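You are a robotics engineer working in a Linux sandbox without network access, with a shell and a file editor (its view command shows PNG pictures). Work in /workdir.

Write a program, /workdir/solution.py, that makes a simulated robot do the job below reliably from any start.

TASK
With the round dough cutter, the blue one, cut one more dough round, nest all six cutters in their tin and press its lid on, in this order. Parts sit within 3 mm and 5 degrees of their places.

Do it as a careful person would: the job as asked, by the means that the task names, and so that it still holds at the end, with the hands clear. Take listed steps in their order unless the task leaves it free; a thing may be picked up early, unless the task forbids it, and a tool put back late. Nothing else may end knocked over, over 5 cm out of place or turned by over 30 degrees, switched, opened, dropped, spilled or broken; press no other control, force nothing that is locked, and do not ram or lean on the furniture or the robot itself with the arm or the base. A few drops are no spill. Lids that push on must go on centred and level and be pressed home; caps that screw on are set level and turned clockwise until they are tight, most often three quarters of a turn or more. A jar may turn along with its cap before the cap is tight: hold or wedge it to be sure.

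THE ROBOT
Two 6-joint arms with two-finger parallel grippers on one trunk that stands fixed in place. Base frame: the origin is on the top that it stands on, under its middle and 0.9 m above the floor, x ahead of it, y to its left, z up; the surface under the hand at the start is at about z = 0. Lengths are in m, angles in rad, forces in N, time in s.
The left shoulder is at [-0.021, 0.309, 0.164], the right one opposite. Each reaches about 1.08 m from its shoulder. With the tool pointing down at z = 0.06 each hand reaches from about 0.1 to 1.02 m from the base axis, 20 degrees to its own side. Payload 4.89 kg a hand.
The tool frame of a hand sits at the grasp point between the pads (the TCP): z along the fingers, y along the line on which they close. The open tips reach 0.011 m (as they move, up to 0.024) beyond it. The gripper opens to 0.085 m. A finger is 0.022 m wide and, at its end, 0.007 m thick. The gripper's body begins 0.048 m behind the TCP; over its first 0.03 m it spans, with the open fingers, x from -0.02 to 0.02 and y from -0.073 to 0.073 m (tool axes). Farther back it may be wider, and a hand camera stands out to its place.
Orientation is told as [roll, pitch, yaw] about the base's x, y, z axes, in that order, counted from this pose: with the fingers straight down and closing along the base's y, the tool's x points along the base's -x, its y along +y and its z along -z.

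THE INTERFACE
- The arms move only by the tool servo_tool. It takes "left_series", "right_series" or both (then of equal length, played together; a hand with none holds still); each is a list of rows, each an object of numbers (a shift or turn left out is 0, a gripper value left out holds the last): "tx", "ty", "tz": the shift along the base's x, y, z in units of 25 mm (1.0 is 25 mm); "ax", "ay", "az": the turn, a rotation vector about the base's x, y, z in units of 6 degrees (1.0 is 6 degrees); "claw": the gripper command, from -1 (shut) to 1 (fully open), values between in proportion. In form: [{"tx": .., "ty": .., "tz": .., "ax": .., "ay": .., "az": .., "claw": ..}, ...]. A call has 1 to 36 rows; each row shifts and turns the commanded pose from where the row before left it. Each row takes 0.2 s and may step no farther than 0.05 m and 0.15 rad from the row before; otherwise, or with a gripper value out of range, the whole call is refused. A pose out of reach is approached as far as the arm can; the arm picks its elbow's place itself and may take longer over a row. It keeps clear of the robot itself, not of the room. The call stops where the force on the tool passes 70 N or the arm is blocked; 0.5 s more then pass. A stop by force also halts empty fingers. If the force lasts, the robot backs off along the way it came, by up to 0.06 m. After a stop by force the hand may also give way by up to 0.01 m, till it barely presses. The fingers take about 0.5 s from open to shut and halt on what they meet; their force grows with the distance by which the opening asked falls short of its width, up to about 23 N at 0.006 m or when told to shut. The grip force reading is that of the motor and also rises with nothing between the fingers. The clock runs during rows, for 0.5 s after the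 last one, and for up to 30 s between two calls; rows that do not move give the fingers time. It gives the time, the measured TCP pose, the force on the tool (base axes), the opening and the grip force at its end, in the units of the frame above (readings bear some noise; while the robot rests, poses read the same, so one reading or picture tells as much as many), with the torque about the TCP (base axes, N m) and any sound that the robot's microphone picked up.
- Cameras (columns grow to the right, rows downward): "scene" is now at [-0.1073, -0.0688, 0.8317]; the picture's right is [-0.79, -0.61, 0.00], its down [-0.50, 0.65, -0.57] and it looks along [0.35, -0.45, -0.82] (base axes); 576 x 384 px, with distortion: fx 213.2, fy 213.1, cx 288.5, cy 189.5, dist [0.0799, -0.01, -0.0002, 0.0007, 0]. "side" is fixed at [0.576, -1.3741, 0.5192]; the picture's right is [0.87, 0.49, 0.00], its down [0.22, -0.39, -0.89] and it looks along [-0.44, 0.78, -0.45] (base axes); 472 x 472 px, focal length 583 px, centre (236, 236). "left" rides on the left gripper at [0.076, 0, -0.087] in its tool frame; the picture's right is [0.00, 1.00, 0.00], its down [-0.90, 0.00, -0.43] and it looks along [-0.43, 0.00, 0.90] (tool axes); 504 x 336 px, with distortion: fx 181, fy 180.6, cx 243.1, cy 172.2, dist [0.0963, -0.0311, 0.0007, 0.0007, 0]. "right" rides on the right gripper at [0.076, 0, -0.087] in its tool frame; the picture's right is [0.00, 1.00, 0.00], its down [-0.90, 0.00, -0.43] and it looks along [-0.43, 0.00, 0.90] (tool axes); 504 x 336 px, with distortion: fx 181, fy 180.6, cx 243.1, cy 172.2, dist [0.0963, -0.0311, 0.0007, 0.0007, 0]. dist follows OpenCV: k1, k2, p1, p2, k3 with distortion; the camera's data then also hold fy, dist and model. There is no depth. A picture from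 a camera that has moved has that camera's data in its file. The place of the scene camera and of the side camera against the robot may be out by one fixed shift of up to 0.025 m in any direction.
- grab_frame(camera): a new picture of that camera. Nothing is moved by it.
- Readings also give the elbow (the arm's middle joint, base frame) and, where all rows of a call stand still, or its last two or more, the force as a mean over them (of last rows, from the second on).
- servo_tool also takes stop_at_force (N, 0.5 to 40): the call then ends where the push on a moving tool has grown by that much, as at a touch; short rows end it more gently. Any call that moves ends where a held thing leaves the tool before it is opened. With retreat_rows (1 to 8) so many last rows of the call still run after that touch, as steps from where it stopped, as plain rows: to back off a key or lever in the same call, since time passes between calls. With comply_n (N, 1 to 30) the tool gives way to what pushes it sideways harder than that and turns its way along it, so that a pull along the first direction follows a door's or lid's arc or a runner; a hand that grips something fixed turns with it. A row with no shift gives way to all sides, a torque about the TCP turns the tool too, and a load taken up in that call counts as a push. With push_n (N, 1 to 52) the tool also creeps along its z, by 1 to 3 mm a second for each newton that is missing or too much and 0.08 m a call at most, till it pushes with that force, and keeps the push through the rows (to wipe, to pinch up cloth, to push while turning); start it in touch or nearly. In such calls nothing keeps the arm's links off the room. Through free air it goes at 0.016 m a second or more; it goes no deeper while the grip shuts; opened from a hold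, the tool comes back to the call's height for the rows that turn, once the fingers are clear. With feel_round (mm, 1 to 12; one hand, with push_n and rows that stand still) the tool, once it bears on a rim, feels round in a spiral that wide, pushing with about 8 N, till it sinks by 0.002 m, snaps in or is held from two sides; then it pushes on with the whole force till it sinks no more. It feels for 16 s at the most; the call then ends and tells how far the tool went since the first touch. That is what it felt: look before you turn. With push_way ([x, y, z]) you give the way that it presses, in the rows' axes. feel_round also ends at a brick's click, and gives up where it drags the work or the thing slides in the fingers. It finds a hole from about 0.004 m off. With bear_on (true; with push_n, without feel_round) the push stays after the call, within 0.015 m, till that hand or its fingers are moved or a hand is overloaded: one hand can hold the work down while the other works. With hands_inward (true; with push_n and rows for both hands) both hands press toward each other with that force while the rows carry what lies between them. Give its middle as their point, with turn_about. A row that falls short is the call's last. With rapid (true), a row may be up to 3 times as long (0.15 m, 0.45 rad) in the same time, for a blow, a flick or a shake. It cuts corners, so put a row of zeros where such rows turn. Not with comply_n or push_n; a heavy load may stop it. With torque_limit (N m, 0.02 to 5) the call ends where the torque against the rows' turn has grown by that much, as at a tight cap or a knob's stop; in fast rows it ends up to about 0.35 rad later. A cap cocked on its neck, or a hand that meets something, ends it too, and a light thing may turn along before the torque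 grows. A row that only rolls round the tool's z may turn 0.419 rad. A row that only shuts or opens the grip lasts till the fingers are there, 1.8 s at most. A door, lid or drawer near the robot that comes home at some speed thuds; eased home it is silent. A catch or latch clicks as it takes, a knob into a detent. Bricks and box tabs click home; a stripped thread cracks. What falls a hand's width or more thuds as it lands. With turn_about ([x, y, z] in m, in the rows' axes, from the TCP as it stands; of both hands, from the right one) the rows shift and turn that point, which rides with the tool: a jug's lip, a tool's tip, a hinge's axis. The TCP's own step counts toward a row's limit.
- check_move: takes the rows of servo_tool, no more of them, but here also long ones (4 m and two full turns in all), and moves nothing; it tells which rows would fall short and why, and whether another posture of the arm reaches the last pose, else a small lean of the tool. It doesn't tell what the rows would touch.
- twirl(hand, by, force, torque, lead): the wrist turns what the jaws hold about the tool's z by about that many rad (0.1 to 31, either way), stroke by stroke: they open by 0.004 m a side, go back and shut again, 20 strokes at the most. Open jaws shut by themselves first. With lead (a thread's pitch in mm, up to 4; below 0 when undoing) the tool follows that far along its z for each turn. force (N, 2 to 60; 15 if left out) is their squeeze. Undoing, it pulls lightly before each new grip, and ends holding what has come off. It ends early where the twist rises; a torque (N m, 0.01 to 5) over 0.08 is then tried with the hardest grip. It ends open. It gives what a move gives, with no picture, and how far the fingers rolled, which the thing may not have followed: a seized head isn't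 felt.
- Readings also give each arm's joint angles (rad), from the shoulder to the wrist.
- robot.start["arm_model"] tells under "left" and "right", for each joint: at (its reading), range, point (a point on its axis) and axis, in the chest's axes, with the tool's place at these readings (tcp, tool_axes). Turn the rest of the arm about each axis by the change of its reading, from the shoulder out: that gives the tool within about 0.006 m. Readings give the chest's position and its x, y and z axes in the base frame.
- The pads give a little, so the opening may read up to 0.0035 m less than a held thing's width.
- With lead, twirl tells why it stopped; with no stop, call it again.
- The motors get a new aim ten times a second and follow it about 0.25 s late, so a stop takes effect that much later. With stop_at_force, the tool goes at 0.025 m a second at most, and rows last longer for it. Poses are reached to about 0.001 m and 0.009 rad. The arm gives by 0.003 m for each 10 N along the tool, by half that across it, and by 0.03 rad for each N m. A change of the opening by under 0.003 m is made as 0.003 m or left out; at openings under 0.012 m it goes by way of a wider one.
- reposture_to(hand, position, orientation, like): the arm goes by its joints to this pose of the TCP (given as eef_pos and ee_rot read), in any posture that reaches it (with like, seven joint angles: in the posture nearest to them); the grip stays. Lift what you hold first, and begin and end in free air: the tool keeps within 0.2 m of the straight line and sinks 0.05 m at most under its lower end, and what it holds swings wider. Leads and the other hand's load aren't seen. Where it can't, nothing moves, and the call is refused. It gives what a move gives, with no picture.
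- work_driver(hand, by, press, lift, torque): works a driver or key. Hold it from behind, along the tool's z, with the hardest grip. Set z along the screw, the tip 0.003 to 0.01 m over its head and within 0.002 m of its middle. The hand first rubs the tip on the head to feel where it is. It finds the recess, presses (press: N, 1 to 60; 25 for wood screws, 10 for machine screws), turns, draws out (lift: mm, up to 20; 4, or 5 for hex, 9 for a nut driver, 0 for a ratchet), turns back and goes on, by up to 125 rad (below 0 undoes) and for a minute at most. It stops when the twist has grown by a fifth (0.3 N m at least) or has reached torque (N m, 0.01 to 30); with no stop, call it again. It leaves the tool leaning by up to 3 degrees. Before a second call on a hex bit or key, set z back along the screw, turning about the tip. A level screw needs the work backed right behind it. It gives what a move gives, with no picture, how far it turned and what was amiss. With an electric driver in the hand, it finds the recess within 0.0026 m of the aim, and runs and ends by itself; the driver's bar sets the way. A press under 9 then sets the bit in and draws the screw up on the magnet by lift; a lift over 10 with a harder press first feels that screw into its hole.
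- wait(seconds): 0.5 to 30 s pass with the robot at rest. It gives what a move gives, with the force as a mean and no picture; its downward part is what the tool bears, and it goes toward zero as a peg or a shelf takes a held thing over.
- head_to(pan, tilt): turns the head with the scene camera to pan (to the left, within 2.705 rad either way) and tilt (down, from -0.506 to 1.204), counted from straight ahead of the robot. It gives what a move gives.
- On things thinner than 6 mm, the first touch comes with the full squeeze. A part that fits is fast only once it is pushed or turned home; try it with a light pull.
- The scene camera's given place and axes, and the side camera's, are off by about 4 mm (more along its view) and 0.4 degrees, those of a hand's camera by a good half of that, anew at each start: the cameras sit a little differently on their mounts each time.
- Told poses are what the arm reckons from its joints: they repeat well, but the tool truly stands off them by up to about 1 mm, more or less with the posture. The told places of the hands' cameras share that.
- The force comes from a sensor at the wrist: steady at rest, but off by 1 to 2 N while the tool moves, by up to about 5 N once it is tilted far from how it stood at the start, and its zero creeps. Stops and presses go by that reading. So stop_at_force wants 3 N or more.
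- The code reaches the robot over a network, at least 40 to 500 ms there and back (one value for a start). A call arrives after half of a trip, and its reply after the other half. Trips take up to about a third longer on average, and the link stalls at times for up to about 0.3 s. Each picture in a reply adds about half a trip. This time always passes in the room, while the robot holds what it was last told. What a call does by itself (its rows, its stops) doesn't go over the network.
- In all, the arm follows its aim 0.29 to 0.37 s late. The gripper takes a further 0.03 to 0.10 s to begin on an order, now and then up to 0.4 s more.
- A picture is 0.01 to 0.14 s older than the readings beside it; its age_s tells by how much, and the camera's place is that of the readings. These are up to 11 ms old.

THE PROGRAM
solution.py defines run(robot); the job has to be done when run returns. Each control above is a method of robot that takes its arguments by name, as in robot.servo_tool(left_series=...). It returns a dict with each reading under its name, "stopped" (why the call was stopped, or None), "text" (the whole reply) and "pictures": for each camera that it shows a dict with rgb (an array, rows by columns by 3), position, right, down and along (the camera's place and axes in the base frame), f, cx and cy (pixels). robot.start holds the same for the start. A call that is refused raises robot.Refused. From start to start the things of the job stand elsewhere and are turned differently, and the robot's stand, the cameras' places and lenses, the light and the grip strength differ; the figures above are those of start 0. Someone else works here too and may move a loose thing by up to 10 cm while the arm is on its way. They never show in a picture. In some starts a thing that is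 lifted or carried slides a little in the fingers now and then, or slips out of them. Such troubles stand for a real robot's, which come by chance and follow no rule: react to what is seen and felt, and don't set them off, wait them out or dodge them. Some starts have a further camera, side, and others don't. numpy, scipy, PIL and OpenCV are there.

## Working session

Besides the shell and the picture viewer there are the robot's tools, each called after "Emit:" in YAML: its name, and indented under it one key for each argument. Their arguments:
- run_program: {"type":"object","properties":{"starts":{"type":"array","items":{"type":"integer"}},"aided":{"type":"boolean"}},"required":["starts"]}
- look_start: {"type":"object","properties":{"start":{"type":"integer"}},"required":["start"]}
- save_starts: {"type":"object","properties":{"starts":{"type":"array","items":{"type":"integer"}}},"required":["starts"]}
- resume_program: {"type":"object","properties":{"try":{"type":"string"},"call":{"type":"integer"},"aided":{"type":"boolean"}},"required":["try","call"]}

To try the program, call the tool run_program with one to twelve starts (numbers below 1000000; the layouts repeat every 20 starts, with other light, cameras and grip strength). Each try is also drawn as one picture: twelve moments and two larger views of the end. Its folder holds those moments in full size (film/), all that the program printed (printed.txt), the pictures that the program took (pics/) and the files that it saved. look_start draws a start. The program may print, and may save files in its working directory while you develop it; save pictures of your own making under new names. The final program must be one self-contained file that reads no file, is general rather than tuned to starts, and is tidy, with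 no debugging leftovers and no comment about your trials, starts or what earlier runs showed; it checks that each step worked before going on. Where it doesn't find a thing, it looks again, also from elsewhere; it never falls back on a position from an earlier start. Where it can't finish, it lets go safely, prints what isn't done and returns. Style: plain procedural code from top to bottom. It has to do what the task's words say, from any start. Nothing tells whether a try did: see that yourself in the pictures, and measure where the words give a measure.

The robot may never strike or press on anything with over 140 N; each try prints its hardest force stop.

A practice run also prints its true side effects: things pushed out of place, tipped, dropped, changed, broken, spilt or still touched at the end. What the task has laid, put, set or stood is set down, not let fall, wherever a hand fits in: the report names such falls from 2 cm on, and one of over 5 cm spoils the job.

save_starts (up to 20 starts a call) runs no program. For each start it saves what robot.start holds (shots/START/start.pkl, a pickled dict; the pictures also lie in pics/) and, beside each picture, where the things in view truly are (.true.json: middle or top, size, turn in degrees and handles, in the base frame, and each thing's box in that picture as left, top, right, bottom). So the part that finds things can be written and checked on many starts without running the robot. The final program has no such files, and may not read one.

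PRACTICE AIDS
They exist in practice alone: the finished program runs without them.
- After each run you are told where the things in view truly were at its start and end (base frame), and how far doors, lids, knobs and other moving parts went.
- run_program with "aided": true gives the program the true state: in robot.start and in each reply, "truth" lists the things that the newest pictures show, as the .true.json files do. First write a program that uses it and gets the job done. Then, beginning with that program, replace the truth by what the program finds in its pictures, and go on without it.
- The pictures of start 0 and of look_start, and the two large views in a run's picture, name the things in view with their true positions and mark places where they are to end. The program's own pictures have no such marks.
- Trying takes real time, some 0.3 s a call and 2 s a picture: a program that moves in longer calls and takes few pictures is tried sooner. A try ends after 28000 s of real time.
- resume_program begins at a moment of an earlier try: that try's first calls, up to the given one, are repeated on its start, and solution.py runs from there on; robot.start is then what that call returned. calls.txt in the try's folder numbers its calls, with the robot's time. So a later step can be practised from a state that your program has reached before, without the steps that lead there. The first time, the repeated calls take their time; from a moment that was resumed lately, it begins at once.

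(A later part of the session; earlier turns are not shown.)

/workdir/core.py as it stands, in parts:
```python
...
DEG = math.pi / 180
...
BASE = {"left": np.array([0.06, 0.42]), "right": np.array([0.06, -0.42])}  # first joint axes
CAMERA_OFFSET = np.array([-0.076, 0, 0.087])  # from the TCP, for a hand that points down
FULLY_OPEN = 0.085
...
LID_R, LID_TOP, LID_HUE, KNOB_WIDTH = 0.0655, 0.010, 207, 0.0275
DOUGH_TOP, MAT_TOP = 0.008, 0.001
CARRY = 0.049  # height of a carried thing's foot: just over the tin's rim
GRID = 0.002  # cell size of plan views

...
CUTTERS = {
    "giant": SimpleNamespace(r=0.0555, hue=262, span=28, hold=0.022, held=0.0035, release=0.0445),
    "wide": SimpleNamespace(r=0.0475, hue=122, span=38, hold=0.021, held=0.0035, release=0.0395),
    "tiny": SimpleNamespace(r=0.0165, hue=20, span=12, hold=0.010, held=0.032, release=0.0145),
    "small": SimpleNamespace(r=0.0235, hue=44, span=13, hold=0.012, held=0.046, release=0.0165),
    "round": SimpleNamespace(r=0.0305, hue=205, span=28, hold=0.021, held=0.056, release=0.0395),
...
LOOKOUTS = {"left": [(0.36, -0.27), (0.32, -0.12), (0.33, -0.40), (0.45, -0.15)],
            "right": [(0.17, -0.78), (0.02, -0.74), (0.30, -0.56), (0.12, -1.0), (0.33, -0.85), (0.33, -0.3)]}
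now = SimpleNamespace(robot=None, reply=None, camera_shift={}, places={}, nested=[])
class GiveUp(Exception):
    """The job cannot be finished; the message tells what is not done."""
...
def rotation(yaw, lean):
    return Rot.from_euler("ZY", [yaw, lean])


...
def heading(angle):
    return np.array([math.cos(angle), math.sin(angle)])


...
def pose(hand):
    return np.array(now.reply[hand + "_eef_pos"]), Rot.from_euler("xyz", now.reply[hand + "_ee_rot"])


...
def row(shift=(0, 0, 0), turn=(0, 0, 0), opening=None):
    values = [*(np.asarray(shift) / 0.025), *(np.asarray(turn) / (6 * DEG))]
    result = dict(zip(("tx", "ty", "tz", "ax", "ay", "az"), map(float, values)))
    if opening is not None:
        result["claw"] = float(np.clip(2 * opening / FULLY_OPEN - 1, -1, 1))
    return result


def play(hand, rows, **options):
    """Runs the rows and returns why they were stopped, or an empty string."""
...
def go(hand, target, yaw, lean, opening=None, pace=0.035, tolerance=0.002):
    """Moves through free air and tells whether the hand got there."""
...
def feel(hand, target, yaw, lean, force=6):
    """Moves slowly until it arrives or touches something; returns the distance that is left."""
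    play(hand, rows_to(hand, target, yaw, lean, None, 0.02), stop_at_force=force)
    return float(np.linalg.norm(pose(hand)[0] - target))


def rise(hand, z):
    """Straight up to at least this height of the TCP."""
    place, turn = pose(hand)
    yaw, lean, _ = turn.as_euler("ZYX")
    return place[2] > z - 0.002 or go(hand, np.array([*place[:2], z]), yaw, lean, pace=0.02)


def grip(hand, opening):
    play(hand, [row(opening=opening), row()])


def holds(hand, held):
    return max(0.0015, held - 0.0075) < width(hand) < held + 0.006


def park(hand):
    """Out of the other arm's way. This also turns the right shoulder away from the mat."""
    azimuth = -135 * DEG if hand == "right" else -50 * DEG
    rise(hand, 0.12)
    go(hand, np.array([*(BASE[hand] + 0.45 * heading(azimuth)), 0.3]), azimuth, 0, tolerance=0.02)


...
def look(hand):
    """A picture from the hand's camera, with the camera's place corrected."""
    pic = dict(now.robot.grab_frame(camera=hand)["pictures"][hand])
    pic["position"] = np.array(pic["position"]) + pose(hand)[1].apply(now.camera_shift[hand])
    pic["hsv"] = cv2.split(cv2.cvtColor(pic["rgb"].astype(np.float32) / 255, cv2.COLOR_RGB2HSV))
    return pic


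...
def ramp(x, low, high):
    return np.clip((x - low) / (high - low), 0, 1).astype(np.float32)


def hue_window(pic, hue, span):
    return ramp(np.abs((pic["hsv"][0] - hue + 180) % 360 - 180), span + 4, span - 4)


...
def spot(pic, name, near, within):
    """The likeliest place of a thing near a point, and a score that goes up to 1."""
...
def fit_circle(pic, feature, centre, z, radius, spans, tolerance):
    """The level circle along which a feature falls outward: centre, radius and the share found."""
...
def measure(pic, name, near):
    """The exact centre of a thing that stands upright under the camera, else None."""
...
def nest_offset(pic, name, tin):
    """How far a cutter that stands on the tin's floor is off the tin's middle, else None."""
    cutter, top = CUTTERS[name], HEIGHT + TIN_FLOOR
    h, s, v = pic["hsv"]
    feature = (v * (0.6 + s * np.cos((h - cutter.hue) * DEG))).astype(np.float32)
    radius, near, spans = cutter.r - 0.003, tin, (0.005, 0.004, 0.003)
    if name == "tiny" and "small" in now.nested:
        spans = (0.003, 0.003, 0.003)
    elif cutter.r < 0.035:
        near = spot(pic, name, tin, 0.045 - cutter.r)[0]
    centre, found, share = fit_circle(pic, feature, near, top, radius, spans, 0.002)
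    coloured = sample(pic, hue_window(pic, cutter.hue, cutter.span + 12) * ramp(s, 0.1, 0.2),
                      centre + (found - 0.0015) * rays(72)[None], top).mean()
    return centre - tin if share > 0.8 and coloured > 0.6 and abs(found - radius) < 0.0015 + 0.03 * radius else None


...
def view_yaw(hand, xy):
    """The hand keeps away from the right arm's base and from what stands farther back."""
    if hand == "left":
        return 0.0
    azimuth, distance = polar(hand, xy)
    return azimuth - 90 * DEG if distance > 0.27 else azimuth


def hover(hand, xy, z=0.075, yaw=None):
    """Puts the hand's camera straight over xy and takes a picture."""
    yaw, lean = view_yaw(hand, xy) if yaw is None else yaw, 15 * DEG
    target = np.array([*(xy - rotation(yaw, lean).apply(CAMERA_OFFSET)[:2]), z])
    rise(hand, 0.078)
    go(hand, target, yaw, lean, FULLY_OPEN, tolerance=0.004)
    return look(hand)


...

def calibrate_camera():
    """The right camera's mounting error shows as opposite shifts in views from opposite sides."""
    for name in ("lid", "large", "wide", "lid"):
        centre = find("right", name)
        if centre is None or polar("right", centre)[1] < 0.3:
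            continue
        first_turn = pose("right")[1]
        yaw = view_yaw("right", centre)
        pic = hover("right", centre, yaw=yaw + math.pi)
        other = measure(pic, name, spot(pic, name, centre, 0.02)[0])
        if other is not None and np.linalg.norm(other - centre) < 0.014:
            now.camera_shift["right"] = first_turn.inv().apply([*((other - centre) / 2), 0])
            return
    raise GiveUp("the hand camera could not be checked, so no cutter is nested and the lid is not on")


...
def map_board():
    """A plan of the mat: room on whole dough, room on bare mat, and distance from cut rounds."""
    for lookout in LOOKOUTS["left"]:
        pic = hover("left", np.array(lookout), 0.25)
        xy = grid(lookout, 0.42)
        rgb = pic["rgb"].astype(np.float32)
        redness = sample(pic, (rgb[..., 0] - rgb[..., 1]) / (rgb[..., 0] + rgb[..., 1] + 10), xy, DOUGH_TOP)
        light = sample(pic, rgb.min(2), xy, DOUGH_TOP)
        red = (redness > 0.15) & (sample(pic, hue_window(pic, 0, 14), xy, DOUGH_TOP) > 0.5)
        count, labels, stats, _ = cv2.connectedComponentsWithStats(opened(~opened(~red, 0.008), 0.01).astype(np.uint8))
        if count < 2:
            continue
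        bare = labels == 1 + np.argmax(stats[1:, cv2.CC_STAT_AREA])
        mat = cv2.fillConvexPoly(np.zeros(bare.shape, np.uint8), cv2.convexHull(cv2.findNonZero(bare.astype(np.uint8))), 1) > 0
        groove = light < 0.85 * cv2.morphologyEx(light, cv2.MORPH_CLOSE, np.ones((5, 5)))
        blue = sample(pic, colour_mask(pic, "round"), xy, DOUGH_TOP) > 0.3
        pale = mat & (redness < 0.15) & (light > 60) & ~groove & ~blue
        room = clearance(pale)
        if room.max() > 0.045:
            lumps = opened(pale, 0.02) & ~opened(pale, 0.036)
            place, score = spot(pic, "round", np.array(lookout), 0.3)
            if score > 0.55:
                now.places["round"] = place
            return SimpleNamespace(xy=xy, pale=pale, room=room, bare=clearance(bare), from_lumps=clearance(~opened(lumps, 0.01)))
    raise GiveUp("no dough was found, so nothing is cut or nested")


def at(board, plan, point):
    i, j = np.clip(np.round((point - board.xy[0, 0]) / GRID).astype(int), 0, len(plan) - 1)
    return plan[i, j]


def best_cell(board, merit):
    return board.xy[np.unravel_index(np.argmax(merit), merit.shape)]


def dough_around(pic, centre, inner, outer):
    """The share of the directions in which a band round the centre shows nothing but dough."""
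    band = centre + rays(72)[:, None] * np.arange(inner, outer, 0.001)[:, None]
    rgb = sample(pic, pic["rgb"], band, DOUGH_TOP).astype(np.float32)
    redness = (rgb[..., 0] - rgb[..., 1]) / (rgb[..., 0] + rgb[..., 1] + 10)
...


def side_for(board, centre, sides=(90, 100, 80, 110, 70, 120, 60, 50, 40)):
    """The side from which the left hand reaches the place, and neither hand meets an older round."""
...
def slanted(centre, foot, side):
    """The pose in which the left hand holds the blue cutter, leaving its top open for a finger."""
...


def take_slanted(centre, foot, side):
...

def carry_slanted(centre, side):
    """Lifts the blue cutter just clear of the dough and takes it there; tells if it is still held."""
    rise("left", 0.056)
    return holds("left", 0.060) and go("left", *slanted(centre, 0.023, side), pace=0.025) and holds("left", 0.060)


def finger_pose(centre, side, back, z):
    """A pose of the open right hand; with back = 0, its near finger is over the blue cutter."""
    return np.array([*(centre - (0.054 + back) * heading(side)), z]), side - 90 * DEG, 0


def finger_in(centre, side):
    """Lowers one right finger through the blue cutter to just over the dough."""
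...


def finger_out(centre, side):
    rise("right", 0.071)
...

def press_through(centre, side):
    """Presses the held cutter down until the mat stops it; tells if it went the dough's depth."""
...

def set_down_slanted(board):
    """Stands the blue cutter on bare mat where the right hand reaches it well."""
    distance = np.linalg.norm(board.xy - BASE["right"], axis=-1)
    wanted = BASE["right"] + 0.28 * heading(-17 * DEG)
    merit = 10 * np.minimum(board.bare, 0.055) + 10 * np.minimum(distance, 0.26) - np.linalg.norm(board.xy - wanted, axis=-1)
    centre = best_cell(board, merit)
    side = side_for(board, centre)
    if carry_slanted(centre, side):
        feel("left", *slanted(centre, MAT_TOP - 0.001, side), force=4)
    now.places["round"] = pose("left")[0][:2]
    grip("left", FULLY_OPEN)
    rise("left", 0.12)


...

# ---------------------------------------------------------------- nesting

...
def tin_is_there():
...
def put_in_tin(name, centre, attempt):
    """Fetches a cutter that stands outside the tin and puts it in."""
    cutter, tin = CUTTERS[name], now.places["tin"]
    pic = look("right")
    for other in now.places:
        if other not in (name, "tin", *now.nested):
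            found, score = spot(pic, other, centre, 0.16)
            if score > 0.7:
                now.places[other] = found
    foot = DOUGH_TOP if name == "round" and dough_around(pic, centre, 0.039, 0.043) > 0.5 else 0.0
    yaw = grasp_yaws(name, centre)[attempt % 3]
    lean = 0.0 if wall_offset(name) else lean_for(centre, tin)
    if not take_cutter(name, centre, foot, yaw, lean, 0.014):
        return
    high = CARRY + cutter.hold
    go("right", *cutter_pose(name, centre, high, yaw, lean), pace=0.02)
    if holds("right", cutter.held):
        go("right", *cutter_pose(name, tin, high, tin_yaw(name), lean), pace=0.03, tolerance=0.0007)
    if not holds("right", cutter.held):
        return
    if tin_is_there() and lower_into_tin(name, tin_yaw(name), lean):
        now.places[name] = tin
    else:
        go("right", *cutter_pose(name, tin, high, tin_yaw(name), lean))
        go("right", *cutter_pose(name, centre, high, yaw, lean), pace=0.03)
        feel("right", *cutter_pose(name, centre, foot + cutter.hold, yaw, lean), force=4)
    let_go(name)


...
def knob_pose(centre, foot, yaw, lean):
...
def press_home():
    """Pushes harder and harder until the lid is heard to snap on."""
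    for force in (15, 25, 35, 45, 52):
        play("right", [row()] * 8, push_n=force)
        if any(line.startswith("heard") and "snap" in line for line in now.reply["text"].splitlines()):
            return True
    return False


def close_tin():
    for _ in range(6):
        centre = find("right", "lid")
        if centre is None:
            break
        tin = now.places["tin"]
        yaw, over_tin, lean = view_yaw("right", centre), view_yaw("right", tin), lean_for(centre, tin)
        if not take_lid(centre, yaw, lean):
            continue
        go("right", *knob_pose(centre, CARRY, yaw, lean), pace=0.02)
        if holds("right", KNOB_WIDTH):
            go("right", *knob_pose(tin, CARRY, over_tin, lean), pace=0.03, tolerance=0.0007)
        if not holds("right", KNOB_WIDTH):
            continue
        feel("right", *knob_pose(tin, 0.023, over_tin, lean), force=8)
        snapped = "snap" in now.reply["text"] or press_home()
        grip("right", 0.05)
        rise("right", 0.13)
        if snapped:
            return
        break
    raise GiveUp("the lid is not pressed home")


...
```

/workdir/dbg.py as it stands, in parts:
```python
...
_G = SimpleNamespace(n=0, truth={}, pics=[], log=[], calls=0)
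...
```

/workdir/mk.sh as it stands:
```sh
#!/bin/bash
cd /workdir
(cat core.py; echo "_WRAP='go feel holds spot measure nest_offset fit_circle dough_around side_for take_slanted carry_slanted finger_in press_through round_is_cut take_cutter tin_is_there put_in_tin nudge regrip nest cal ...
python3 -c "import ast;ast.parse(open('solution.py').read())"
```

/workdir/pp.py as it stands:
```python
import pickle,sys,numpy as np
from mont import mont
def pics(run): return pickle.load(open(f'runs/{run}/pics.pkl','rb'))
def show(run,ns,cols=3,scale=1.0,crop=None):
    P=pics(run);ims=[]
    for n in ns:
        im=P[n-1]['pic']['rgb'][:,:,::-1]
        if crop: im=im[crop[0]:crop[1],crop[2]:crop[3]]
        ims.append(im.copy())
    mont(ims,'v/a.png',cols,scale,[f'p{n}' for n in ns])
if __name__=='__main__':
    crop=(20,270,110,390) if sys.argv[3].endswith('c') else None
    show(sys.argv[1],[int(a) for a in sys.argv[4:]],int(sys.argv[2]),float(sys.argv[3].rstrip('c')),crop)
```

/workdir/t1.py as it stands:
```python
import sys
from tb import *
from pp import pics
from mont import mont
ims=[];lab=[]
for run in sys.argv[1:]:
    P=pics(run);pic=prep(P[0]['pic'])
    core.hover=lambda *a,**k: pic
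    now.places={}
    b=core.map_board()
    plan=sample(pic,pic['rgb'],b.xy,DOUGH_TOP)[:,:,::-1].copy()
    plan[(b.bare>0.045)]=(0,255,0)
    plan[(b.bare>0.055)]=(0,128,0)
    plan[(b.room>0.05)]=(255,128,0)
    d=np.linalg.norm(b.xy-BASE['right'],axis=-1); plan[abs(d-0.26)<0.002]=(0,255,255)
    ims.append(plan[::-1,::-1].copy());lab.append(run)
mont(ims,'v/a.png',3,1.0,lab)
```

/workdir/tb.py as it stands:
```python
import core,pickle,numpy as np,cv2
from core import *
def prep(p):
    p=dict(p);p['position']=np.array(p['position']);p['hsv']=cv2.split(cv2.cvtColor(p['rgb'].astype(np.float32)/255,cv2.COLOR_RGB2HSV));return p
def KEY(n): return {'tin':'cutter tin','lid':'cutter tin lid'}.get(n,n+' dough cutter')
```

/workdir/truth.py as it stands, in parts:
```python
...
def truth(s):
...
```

Emit:
resume_program:
  try: "runs/017_start13"
  call: 168
  aided: true

```text
start 13: the program ran to its end; ended at 273 s after 10 calls; force stops 0; side effects: none; picture: runs/018_start13/film.png
truly, at the start (base frame, m): round dough cutter middle [0.302, -0.132, 0.025], turned -83.0 degrees; dough sheet middle [0.389, -0.166, 0.004]; cutter tin middle [0.189, -0.589, 0.022], turned -92.0 degrees; giant dough cutter middle [0.016, -0.633, 0.017], turned 125.0 degrees; wide dough cutter middle [0.162, -0.715, 0.017], turned -90.0 degrees; large dough cutter middle [0.277, -0.749, 0.017], turned -20.0 degrees; small dough cutter middle [0.353, -0.586, 0.017], turned 76.0 degrees; tiny dough cutter middle [0.163, -0.858, 0.017], turned -52.0 degrees; cutter tin lid middle [0.007, -0.914, 0.019], turned 177.0 degrees; kitchen scale middle [0.32, -0.97, 0.009], turned -90.0 degrees; mug middle [0.51, -0.885, 0.048], turned -150.0 degrees; kitchen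 scale tare button middle [0.234, -1.025, 0.019], slid to -0.0 (shut 0.0, open 0.002); serving plate middle [0.45, -0.73, 0.01], turned -90.0 degrees; sponge middle [0.515, -1.02, 0.016]; silicone baking mat middle [0.45, -0.15, 0.0], its own corners [[0.199, 0.2, 0.0], [0.198, -0.5, 0.0], [0.701, -0.5, 0.0], [0.702, 0.2, 0.0]], 99% lying open; kettle switch middle [0.606, -0.932, 0.038], turned to -0.0 degrees (shut 0.0, open 14.0)
truly, at the end (base frame, m): round dough cutter middle [0.186, -0.588, 0.021], turned -61.0 degrees; dough sheet middle [0.39, -0.166, 0.005]; cutter tin middle [0.188, -0.589, 0.022], turned -92.0 degrees; giant dough cutter middle [0.186, -0.589, 0.021], turned 173.0 degrees; wide dough cutter middle [0.186, -0.589, 0.021], turned -71.0 degrees; large dough cutter middle [0.186, -0.589, 0.021], turned 75.0 degrees; small dough cutter middle [0.185, -0.588, 0.021], turned 143.0 degrees; tiny dough cutter middle [0.184, -0.587, 0.021], turned 62.0 degrees; cutter tin lid middle [0.188, -0.589, 0.053], turned -50.0 degrees; serving plate middle [0.45, -0.73, 0.01], turned -90.0 degrees; rolling pin middle [0.43, 0.29, 0.028], turned 2.0 degrees; dough round middle [0.289, -0.265, 0.005]; dough scrap middle [0.259, -0.248, 0.004]; silicone baking mat middle [0.454, -0.15, 0.0], its own corners [[0.196, 0.195, 0.0], [0.248, -0.498, 0.0], [0.701, -0.5, 0.0], [0.699, 0.2, 0.0]], 98% lying open; dough round middle [0.278, -0.206, 0.006]; kitchen scale middle [0.32, -0.97, 0.009], turned -90.0 degrees
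truly, parts that move: kitchen scale tare button slides from 0 (shut) to 2 (open) mm: -0 at the start, -0 to -0 on the way, -0 at the end; kettle switch turns from 0 (shut) to 14 (open) degrees: -0 at the start, -0 to -0 on the way, -0 at the end; pan cupboard door turns from 0 (shut) to 108 (open) degrees: 0 at the start, 0 to 0 on the way, 0 at the end
start [0.1903, -0.5928, 0.0894] [0.2, -0.7, 0.2] [0.07, 0.01, -0.01] 0.0277 []
touch [0.19, -0.5926, 0.075] [-0.1, -0.1, -1.2] [0.02, -0.01, -0.01] 0.0277 ['heard: snap']
10 [0.1901, -0.5931, 0.0749] [-0.5, 2.2, 9.7] [0.12, 0.03, -0.01] 0.0277 []
15 [0.1901, -0.5931, 0.0746] [2.0, 2.2, 14.9] [0.14, 0.08, 0.0] 0.0277 []
20 [0.1902, -0.5932, 0.0746] [-0.6, 1.6, 21.0] [0.17, 0.06, 0.0] 0.0277 []
25 [0.1903, -0.5935, 0.0745] [-1.1, 3.3, 26.8] [0.19, 0.07, 0.01] 0.0277 []
35 [0.1906, -0.5945, 0.0718] [-0.8, 4.9, 33.8] [0.35, 0.12, -0.05] 0.0277 []
45 [0.1906, -0.595, 0.0716] [0.9, 5.4, 43.7] [0.38, 0.13, -0.03] 0.0277 []
open [0.1907, -0.5955, 0.0716] [0.3, -0.6, 0.2] [0.07, 0.05, 0.01] 0.0498 []
```

```bash
cd /workdir && cat > x1.py <<'E'
def _probe(robot):
    now.robot, now.reply = robot, robot.start
    now.camera_shift, now.places, now.nested = {"left": np.zeros(3), "right": np.zeros(3)}, {}, []
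    tin=np.array([0.1879,-0.5895]); yaw,lean=-0.9243,0.1641
    def st(t):
        h=[l for l in now.reply['text'].splitlines() if l.startswith('heard')]
        look('right')
        print(t,now.reply['right_eef_pos'],now.reply['right_force'],h,[(k[:12],v['centre']) for k,v in _G.truth.items() if k in('cutter tin','cutter tin lid')])
    st('start'); print(_G.truth.get('cutter tin lid'))
    play('right',[row((0,0,-0.008))])
    for k in range(8):
        play('right',[row((0,0,-0.0007))]*2); st(k)
    grip("right", 0.05); st('open'); rise("right",0.13)
_run=_probe
E
./mk.sh x1.py
```

```text
(no output)
```

Emit:
resume_program:
  try: "runs/017_start13"
  call: 168
  aided: true

```text
start 13: the program ran to its end; ended at 268 s after 22 calls; force stops 0; side effects: none; picture: runs/019_start13/film.png
truly, at the start (base frame, m): round dough cutter middle [0.302, -0.132, 0.025], turned -83.0 degrees; dough sheet middle [0.389, -0.166, 0.004]; cutter tin middle [0.189, -0.589, 0.022], turned -92.0 degrees; giant dough cutter middle [0.016, -0.633, 0.017], turned 125.0 degrees; wide dough cutter middle [0.162, -0.715, 0.017], turned -90.0 degrees; large dough cutter middle [0.277, -0.749, 0.017], turned -20.0 degrees; small dough cutter middle [0.353, -0.586, 0.017], turned 76.0 degrees; tiny dough cutter middle [0.163, -0.858, 0.017], turned -52.0 degrees; cutter tin lid middle [0.007, -0.914, 0.019], turned 177.0 degrees; kitchen scale middle [0.32, -0.97, 0.009], turned -90.0 degrees; mug middle [0.51, -0.885, 0.048], turned -150.0 degrees; kitchen scale tare button middle [0.234, -1.025, 0.019], slid to -0.0 (shut 0.0, open 0.002); serving plate middle [0.45, -0.73, 0.01], turned -90.0 degrees; sponge middle [0.515, -1.02, 0.016]; silicone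 baking mat middle [0.45, -0.15, 0.0], its own corners [[0.199, 0.2, 0.0], [0.198, -0.5, 0.0], [0.701, -0.5, 0.0], [0.702, 0.2, 0.0]], 99% lying open; kettle switch middle [0.606, -0.932, 0.038], turned to -0.0 degrees (shut 0.0, open 14.0)
truly, at the end (base frame, m): round dough cutter middle [0.187, -0.588, 0.021], turned -60.0 degrees; dough sheet middle [0.39, -0.166, 0.005]; cutter tin middle [0.188, -0.589, 0.022], turned -91.0 degrees; giant dough cutter middle [0.187, -0.59, 0.021], turned 174.0 degrees; wide dough cutter middle [0.187, -0.589, 0.021], turned -70.0 degrees; large dough cutter middle [0.187, -0.589, 0.021], turned 76.0 degrees; small dough cutter middle [0.186, -0.588, 0.021], turned 144.0 degrees; tiny dough cutter middle [0.186, -0.588, 0.021], turned 63.0 degrees; cutter tin lid middle [0.188, -0.589, 0.053], turned -44.0 degrees; serving plate middle [0.45, -0.73, 0.01], turned -90.0 degrees; rolling pin middle [0.43, 0.29, 0.028], turned 2.0 degrees; dough round middle [0.289, -0.265, 0.005]; dough scrap middle [0.259, -0.248, 0.004]; silicone baking mat middle [0.454, -0.15, 0.0], its own corners [[0.196, 0.195, 0.0], [0.248, -0.498, 0.0], [0.701, -0.5, 0.0], [0.699, 0.2, 0.0]], 98% lying open; dough round middle [0.278, -0.206, 0.006]; kitchen scale middle [0.32, -0.97, 0.009], turned -90.0 degrees
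truly, parts that move: kitchen scale tare button slides from 0 (shut) to 2 (open) mm: -0 at the start, -0 to -0 on the way, -0 at the end; kettle switch turns from 0 (shut) to 14 (open) degrees: -0 at the start, -0 to -0 on the way, -0 at the end
start [0.1902, -0.5932, 0.0902] [1.2, -1.4, 1.4] [] [('cutter tin', [0.188, -0.588, 0.022]), ('cutter tin l', [0.187, -0.588, 0.067])]
{'name': 'cutter tin lid', 'centre': [0.187, -0.588, 0.067], 'size': [0.131, 0.131, 0.038], 'yaw': -44.0, 'tilt': 6, 'foot_top_z': [0.04, 0.093]}
0 [0.1906, -0.5929, 0.0813] [0.1, -0.5, 2.7] [] [('cutter tin', [0.187, -0.587, 0.022]), ('cutter tin l', [0.188, -0.588, 0.058])]
1 [0.1909, -0.5927, 0.0799] [0.1, -0.7, 2.2] [] [('cutter tin', [0.187, -0.587, 0.022]), ('cutter tin l', [0.188, -0.588, 0.056])]
2 [0.1904, -0.5927, 0.0784] [0.1, -0.5, 2.7] [] [('cutter tin', [0.188, -0.588, 0.022]), ('cutter tin l', [0.188, -0.588, 0.055])]
3 [0.1905, -0.5927, 0.0777] [-0.8, 0.1, 5.7] [] [('cutter tin', [0.188, -0.588, 0.022]), ('cutter tin l', [0.188, -0.588, 0.054])]
4 [0.1905, -0.5929, 0.0776] [-1.2, 1.6, 9.7] [] [('cutter tin', [0.188, -0.588, 0.021]), ('cutter tin l', [0.188, -0.588, 0.054])]
5 [0.1905, -0.5932, 0.0775] [-1.0, 2.2, 13.1] [] [('cutter tin', [0.188, -0.588, 0.021]), ('cutter tin l', [0.188, -0.589, 0.054])]
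6 [0.1901, -0.5932, 0.0774] [0.5, 1.4, 15.6] [] [('cutter tin', [0.188, -0.588, 0.021]), ('cutter tin l', [0.188, -0.589, 0.054])]
7 [0.1903, -0.5931, 0.0763] [-1.3, 4.3, 19.8] ['heard: snap'] [('cutter tin', [0.188, -0.589, 0.021]), ('cutter tin l', [0.188, -0.589, 0.053])]
open [0.1905, -0.5932, 0.0763] [-0.1, -0.8, 0.7] [] [('cutter tin', [0.188, -0.589, 0.022]), ('cutter tin l', [0.188, -0.589, 0.053])]
```

```bash
cd /workdir && python3 - <<'E'
s=open('core.py').read()
def rep(a,b):
    global s
    assert s.count(a)==1,(s.count(a),a)
    s=s.replace(a,b)
def between(a,b,new):
    global s
    i=s.index(a);j=s.index(b,i)
    s=s[:i]+new+s[j:]
rep('''CARRY = 0.049  # height of a carried thing's foot: just over the tin's rim
''','''CARRY = 0.06  # height of a carried thing's foot: over the tin's rim even if it slides in the fingers
LOW, HIGH = 0.075, 0.29  # heights of the TCP for a close look and for a survey
''')
between('def hover(','def calibrate_camera','''def hover(hand, xy, z=LOW, yaw=None):
    """Puts the hand's camera straight over xy, travelling on the higher level, and takes a picture."""
    yaw, lean = view_yaw(hand, xy) if yaw is None else yaw, 15 * DEG
    over = xy - rotation(yaw, lean).apply(CAMERA_OFFSET)[:2]
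    rise(hand, z)
    if pose(hand)[0][2] > z + 0.1:
        go(hand, np.array([*over, HIGH]), yaw, lean, FULLY_OPEN, tolerance=0.02)
    go(hand, np.array([*over, z]), yaw, lean, FULLY_OPEN, tolerance=0.004)
    return look(hand)


def examine(hand, name, near):
    """Follows a thing from where it was last seen. Returns its exact centre, or None."""
    for _ in range(4):
        pic = hover(hand, near)
        found, score = spot(pic, name, near, 0.13)
        if score > 0.3 and np.linalg.norm(found - near) < 0.007:
            return measure(pic, name, found)
        if score < (0.3 if np.linalg.norm(found - near) < 0.03 else 0.6):
            return None
        near = found
    return None


def find(hand, name):
    """The exact centre of an upright thing: at its last place, else wherever a survey shows it."""
    last = [now.places[name]] if name in now.places else []
    centre = examine(hand, name, last[0]) if last else None
    for lookout in map(np.array, last + LOOKOUTS[hand]):
        if centre is not None:
            break
        found, score = spot(hover(hand, lookout, HIGH), name, lookout, 0.3)
        if score > 0.55:
            found, score = spot(hover(hand, found, HIGH), name, found, 0.04)
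        if score > 0.65:
            centre = examine(hand, name, found)
    if centre is not None:
        now.places[name] = centre
    return centre


def survey():
    """Rough places of the tin, the lid and the cutters, from high up."""
    best = {name: 0.55 for name in ("tin", "lid", *CUTTERS) if name not in now.places}
    for lookout in map(np.array, LOOKOUTS["right"]):
        pic = hover("right", lookout, HIGH)
        for name in best:
            found, score = spot(pic, name, lookout, 0.3)
            if score > best[name]:
                now.places[name], best[name] = found, score
        if min(best.values()) > 0.7:
            break


''')
rep('''pic = hover("left", np.array(lookout), 0.25)''','''pic = hover("left", np.array(lookout), HIGH)''')
rep('''        if count < 2:
            continue
        bare = labels == 1 + np.argmax(stats[1:, cv2.CC_STAT_AREA])
''','''        bare = (labels > 0) & (stats[labels, cv2.CC_STAT_AREA] * GRID ** 2 > 0.008)
        if not bare.any():
            continue
''')
rep("count, labels, stats, _ = cv2","_, labels, stats, _ = cv2")
rep('''hue_window(pic, cutter.hue, cutter.span + 12) * ramp(s, 0.1, 0.2)''','''hue_window(pic, cutter.hue, 48 if cutter.r > 0.03 else 25) * ramp(s, 0.1, 0.2)''')
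between('def carry_slanted(','def finger_pose','''def move_slanted(centre, foot, side):
    """Carries the blue cutter just clear of the dough and stands it down; tells if it got there."""
    rise("left", 0.06)
    if holds("left", 0.060):
        go("left", *slanted(centre, 0.027, side), pace=0.025)
    arrived = holds("left", 0.060)
    if arrived:
        feel("left", *slanted(centre, foot - 0.001, side), force=4)
    now.places["round"] = pose("left")[0][:2]
    grip("left", FULLY_OPEN)
    rise("left", 0.12)
    return arrived


''')
between('def set_down_slanted(','# ---------------------------------------------------------------- nesting','''def free_dough(board):
    return best_cell(board, 10 * np.minimum(board.room, 0.06) - np.linalg.norm(board.xy - (0.2, 0), axis=-1))


def free_mat(board):
    """A place on bare mat that the right hand reaches well."""
    distance = np.linalg.norm(board.xy - BASE["right"], axis=-1)
    astray = np.linalg.norm(board.xy - BASE["right"] - 0.28 * heading(-17 * DEG), axis=-1)
    return best_cell(board, 5 * np.minimum(board.bare, 0.05) + 5 * np.minimum(distance, 0.26) - astray)


def round_is_cut(centre):
    """A groove runs all round the place, and the round lies inside it."""
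    pic = hover("left", centre)
    green = pic["rgb"][..., 1].astype(np.float32) / 255
    found, radius, share = fit_circle(pic, green, centre, DOUGH_TOP, 0.029, (0.007, 0.004, 0.003), 0.0012)
    return share > 0.6 and abs(radius - 0.029) < 0.004 and dough_around(pic, found, 0.005, 0.02) > 0.6


def cut_round():
    """The left hand presses the cutter; a right finger keeps the round down as it is drawn out."""
    park("right")
    board, cut_at, through = map_board(), None, False
    for _ in range(10):
        centre = find("left", "round")
        if centre is None:
            break
        pic = look("left")
        in_groove = cut_at is not None and np.linalg.norm(centre - cut_at) < 0.008
        on_dough = not in_groove and dough_around(pic, centre, 0.004, 0.016) > 0.5
        on_whole_dough = at(board, board.room, centre) > 0.042 or (
            dough_around(pic, centre, 0.0372, 0.039) > 0.95 and dough_around(pic, centre, 0.002, 0.02) > 0.95)
        side = side_for(board, centre)
        if not take_slanted(centre, DOUGH_TOP if on_dough else MAT_TOP, side):
            continue
        if cut_at is None and not on_whole_dough:
            move_slanted(free_dough(board), DOUGH_TOP, side_for(board, free_dough(board)))
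            continue
        if cut_at is None or in_groove:
            ready = finger_in(centre, side) and holds("left", 0.060)
            if ready:
                cut_at, through = centre, press_through(centre, side)
                go("left", *slanted(centre, 0.019, side), pace=0.008)
            finger_out(centre, side)
            if not ready:
                grip("left", FULLY_OPEN)
                continue
        if not move_slanted(free_mat(board), MAT_TOP, side_for(board, free_mat(board))):
            continue
        if round_is_cut(cut_at):
            park("left")
            return
        if through:
            break
        board, cut_at = map_board(), None
    raise GiveUp("no round is cut, no cutter is nested and the lid is not on")


''')
rep('''    if not holds("right", cutter.held):
        return
    if tin_is_there()''','''    if not holds("right", cutter.held):
        now.places[name] = pose("right")[0][:2]
        rise("right", HIGH)
        return
    if tin_is_there()''')
rep('''play("right", [row()] * 8, push_n=force)''','''play("right", [row()] * 8, push_n=force, push_way=[0, 0, -1])''')
rep('''        if not holds("right", KNOB_WIDTH):
            continue
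        feel("right", *knob_pose(tin, 0.023, over_tin, lean), force=8)
''','''        if not holds("right", KNOB_WIDTH):
            now.places["lid"] = pose("right")[0][:2]
            rise("right", HIGH)
            continue
        feel("right", *knob_pose(tin, 0.023, over_tin, lean), force=5)
''')
open('core.py','w').write(s)
m=open('mk.sh').read().replace('carry_slanted','move_slanted examine find')
open('mk.sh','w').write(m)
E
python3 t1.py 017_start4 >/dev/null; ./mk.sh
```

```text
(no output)
```

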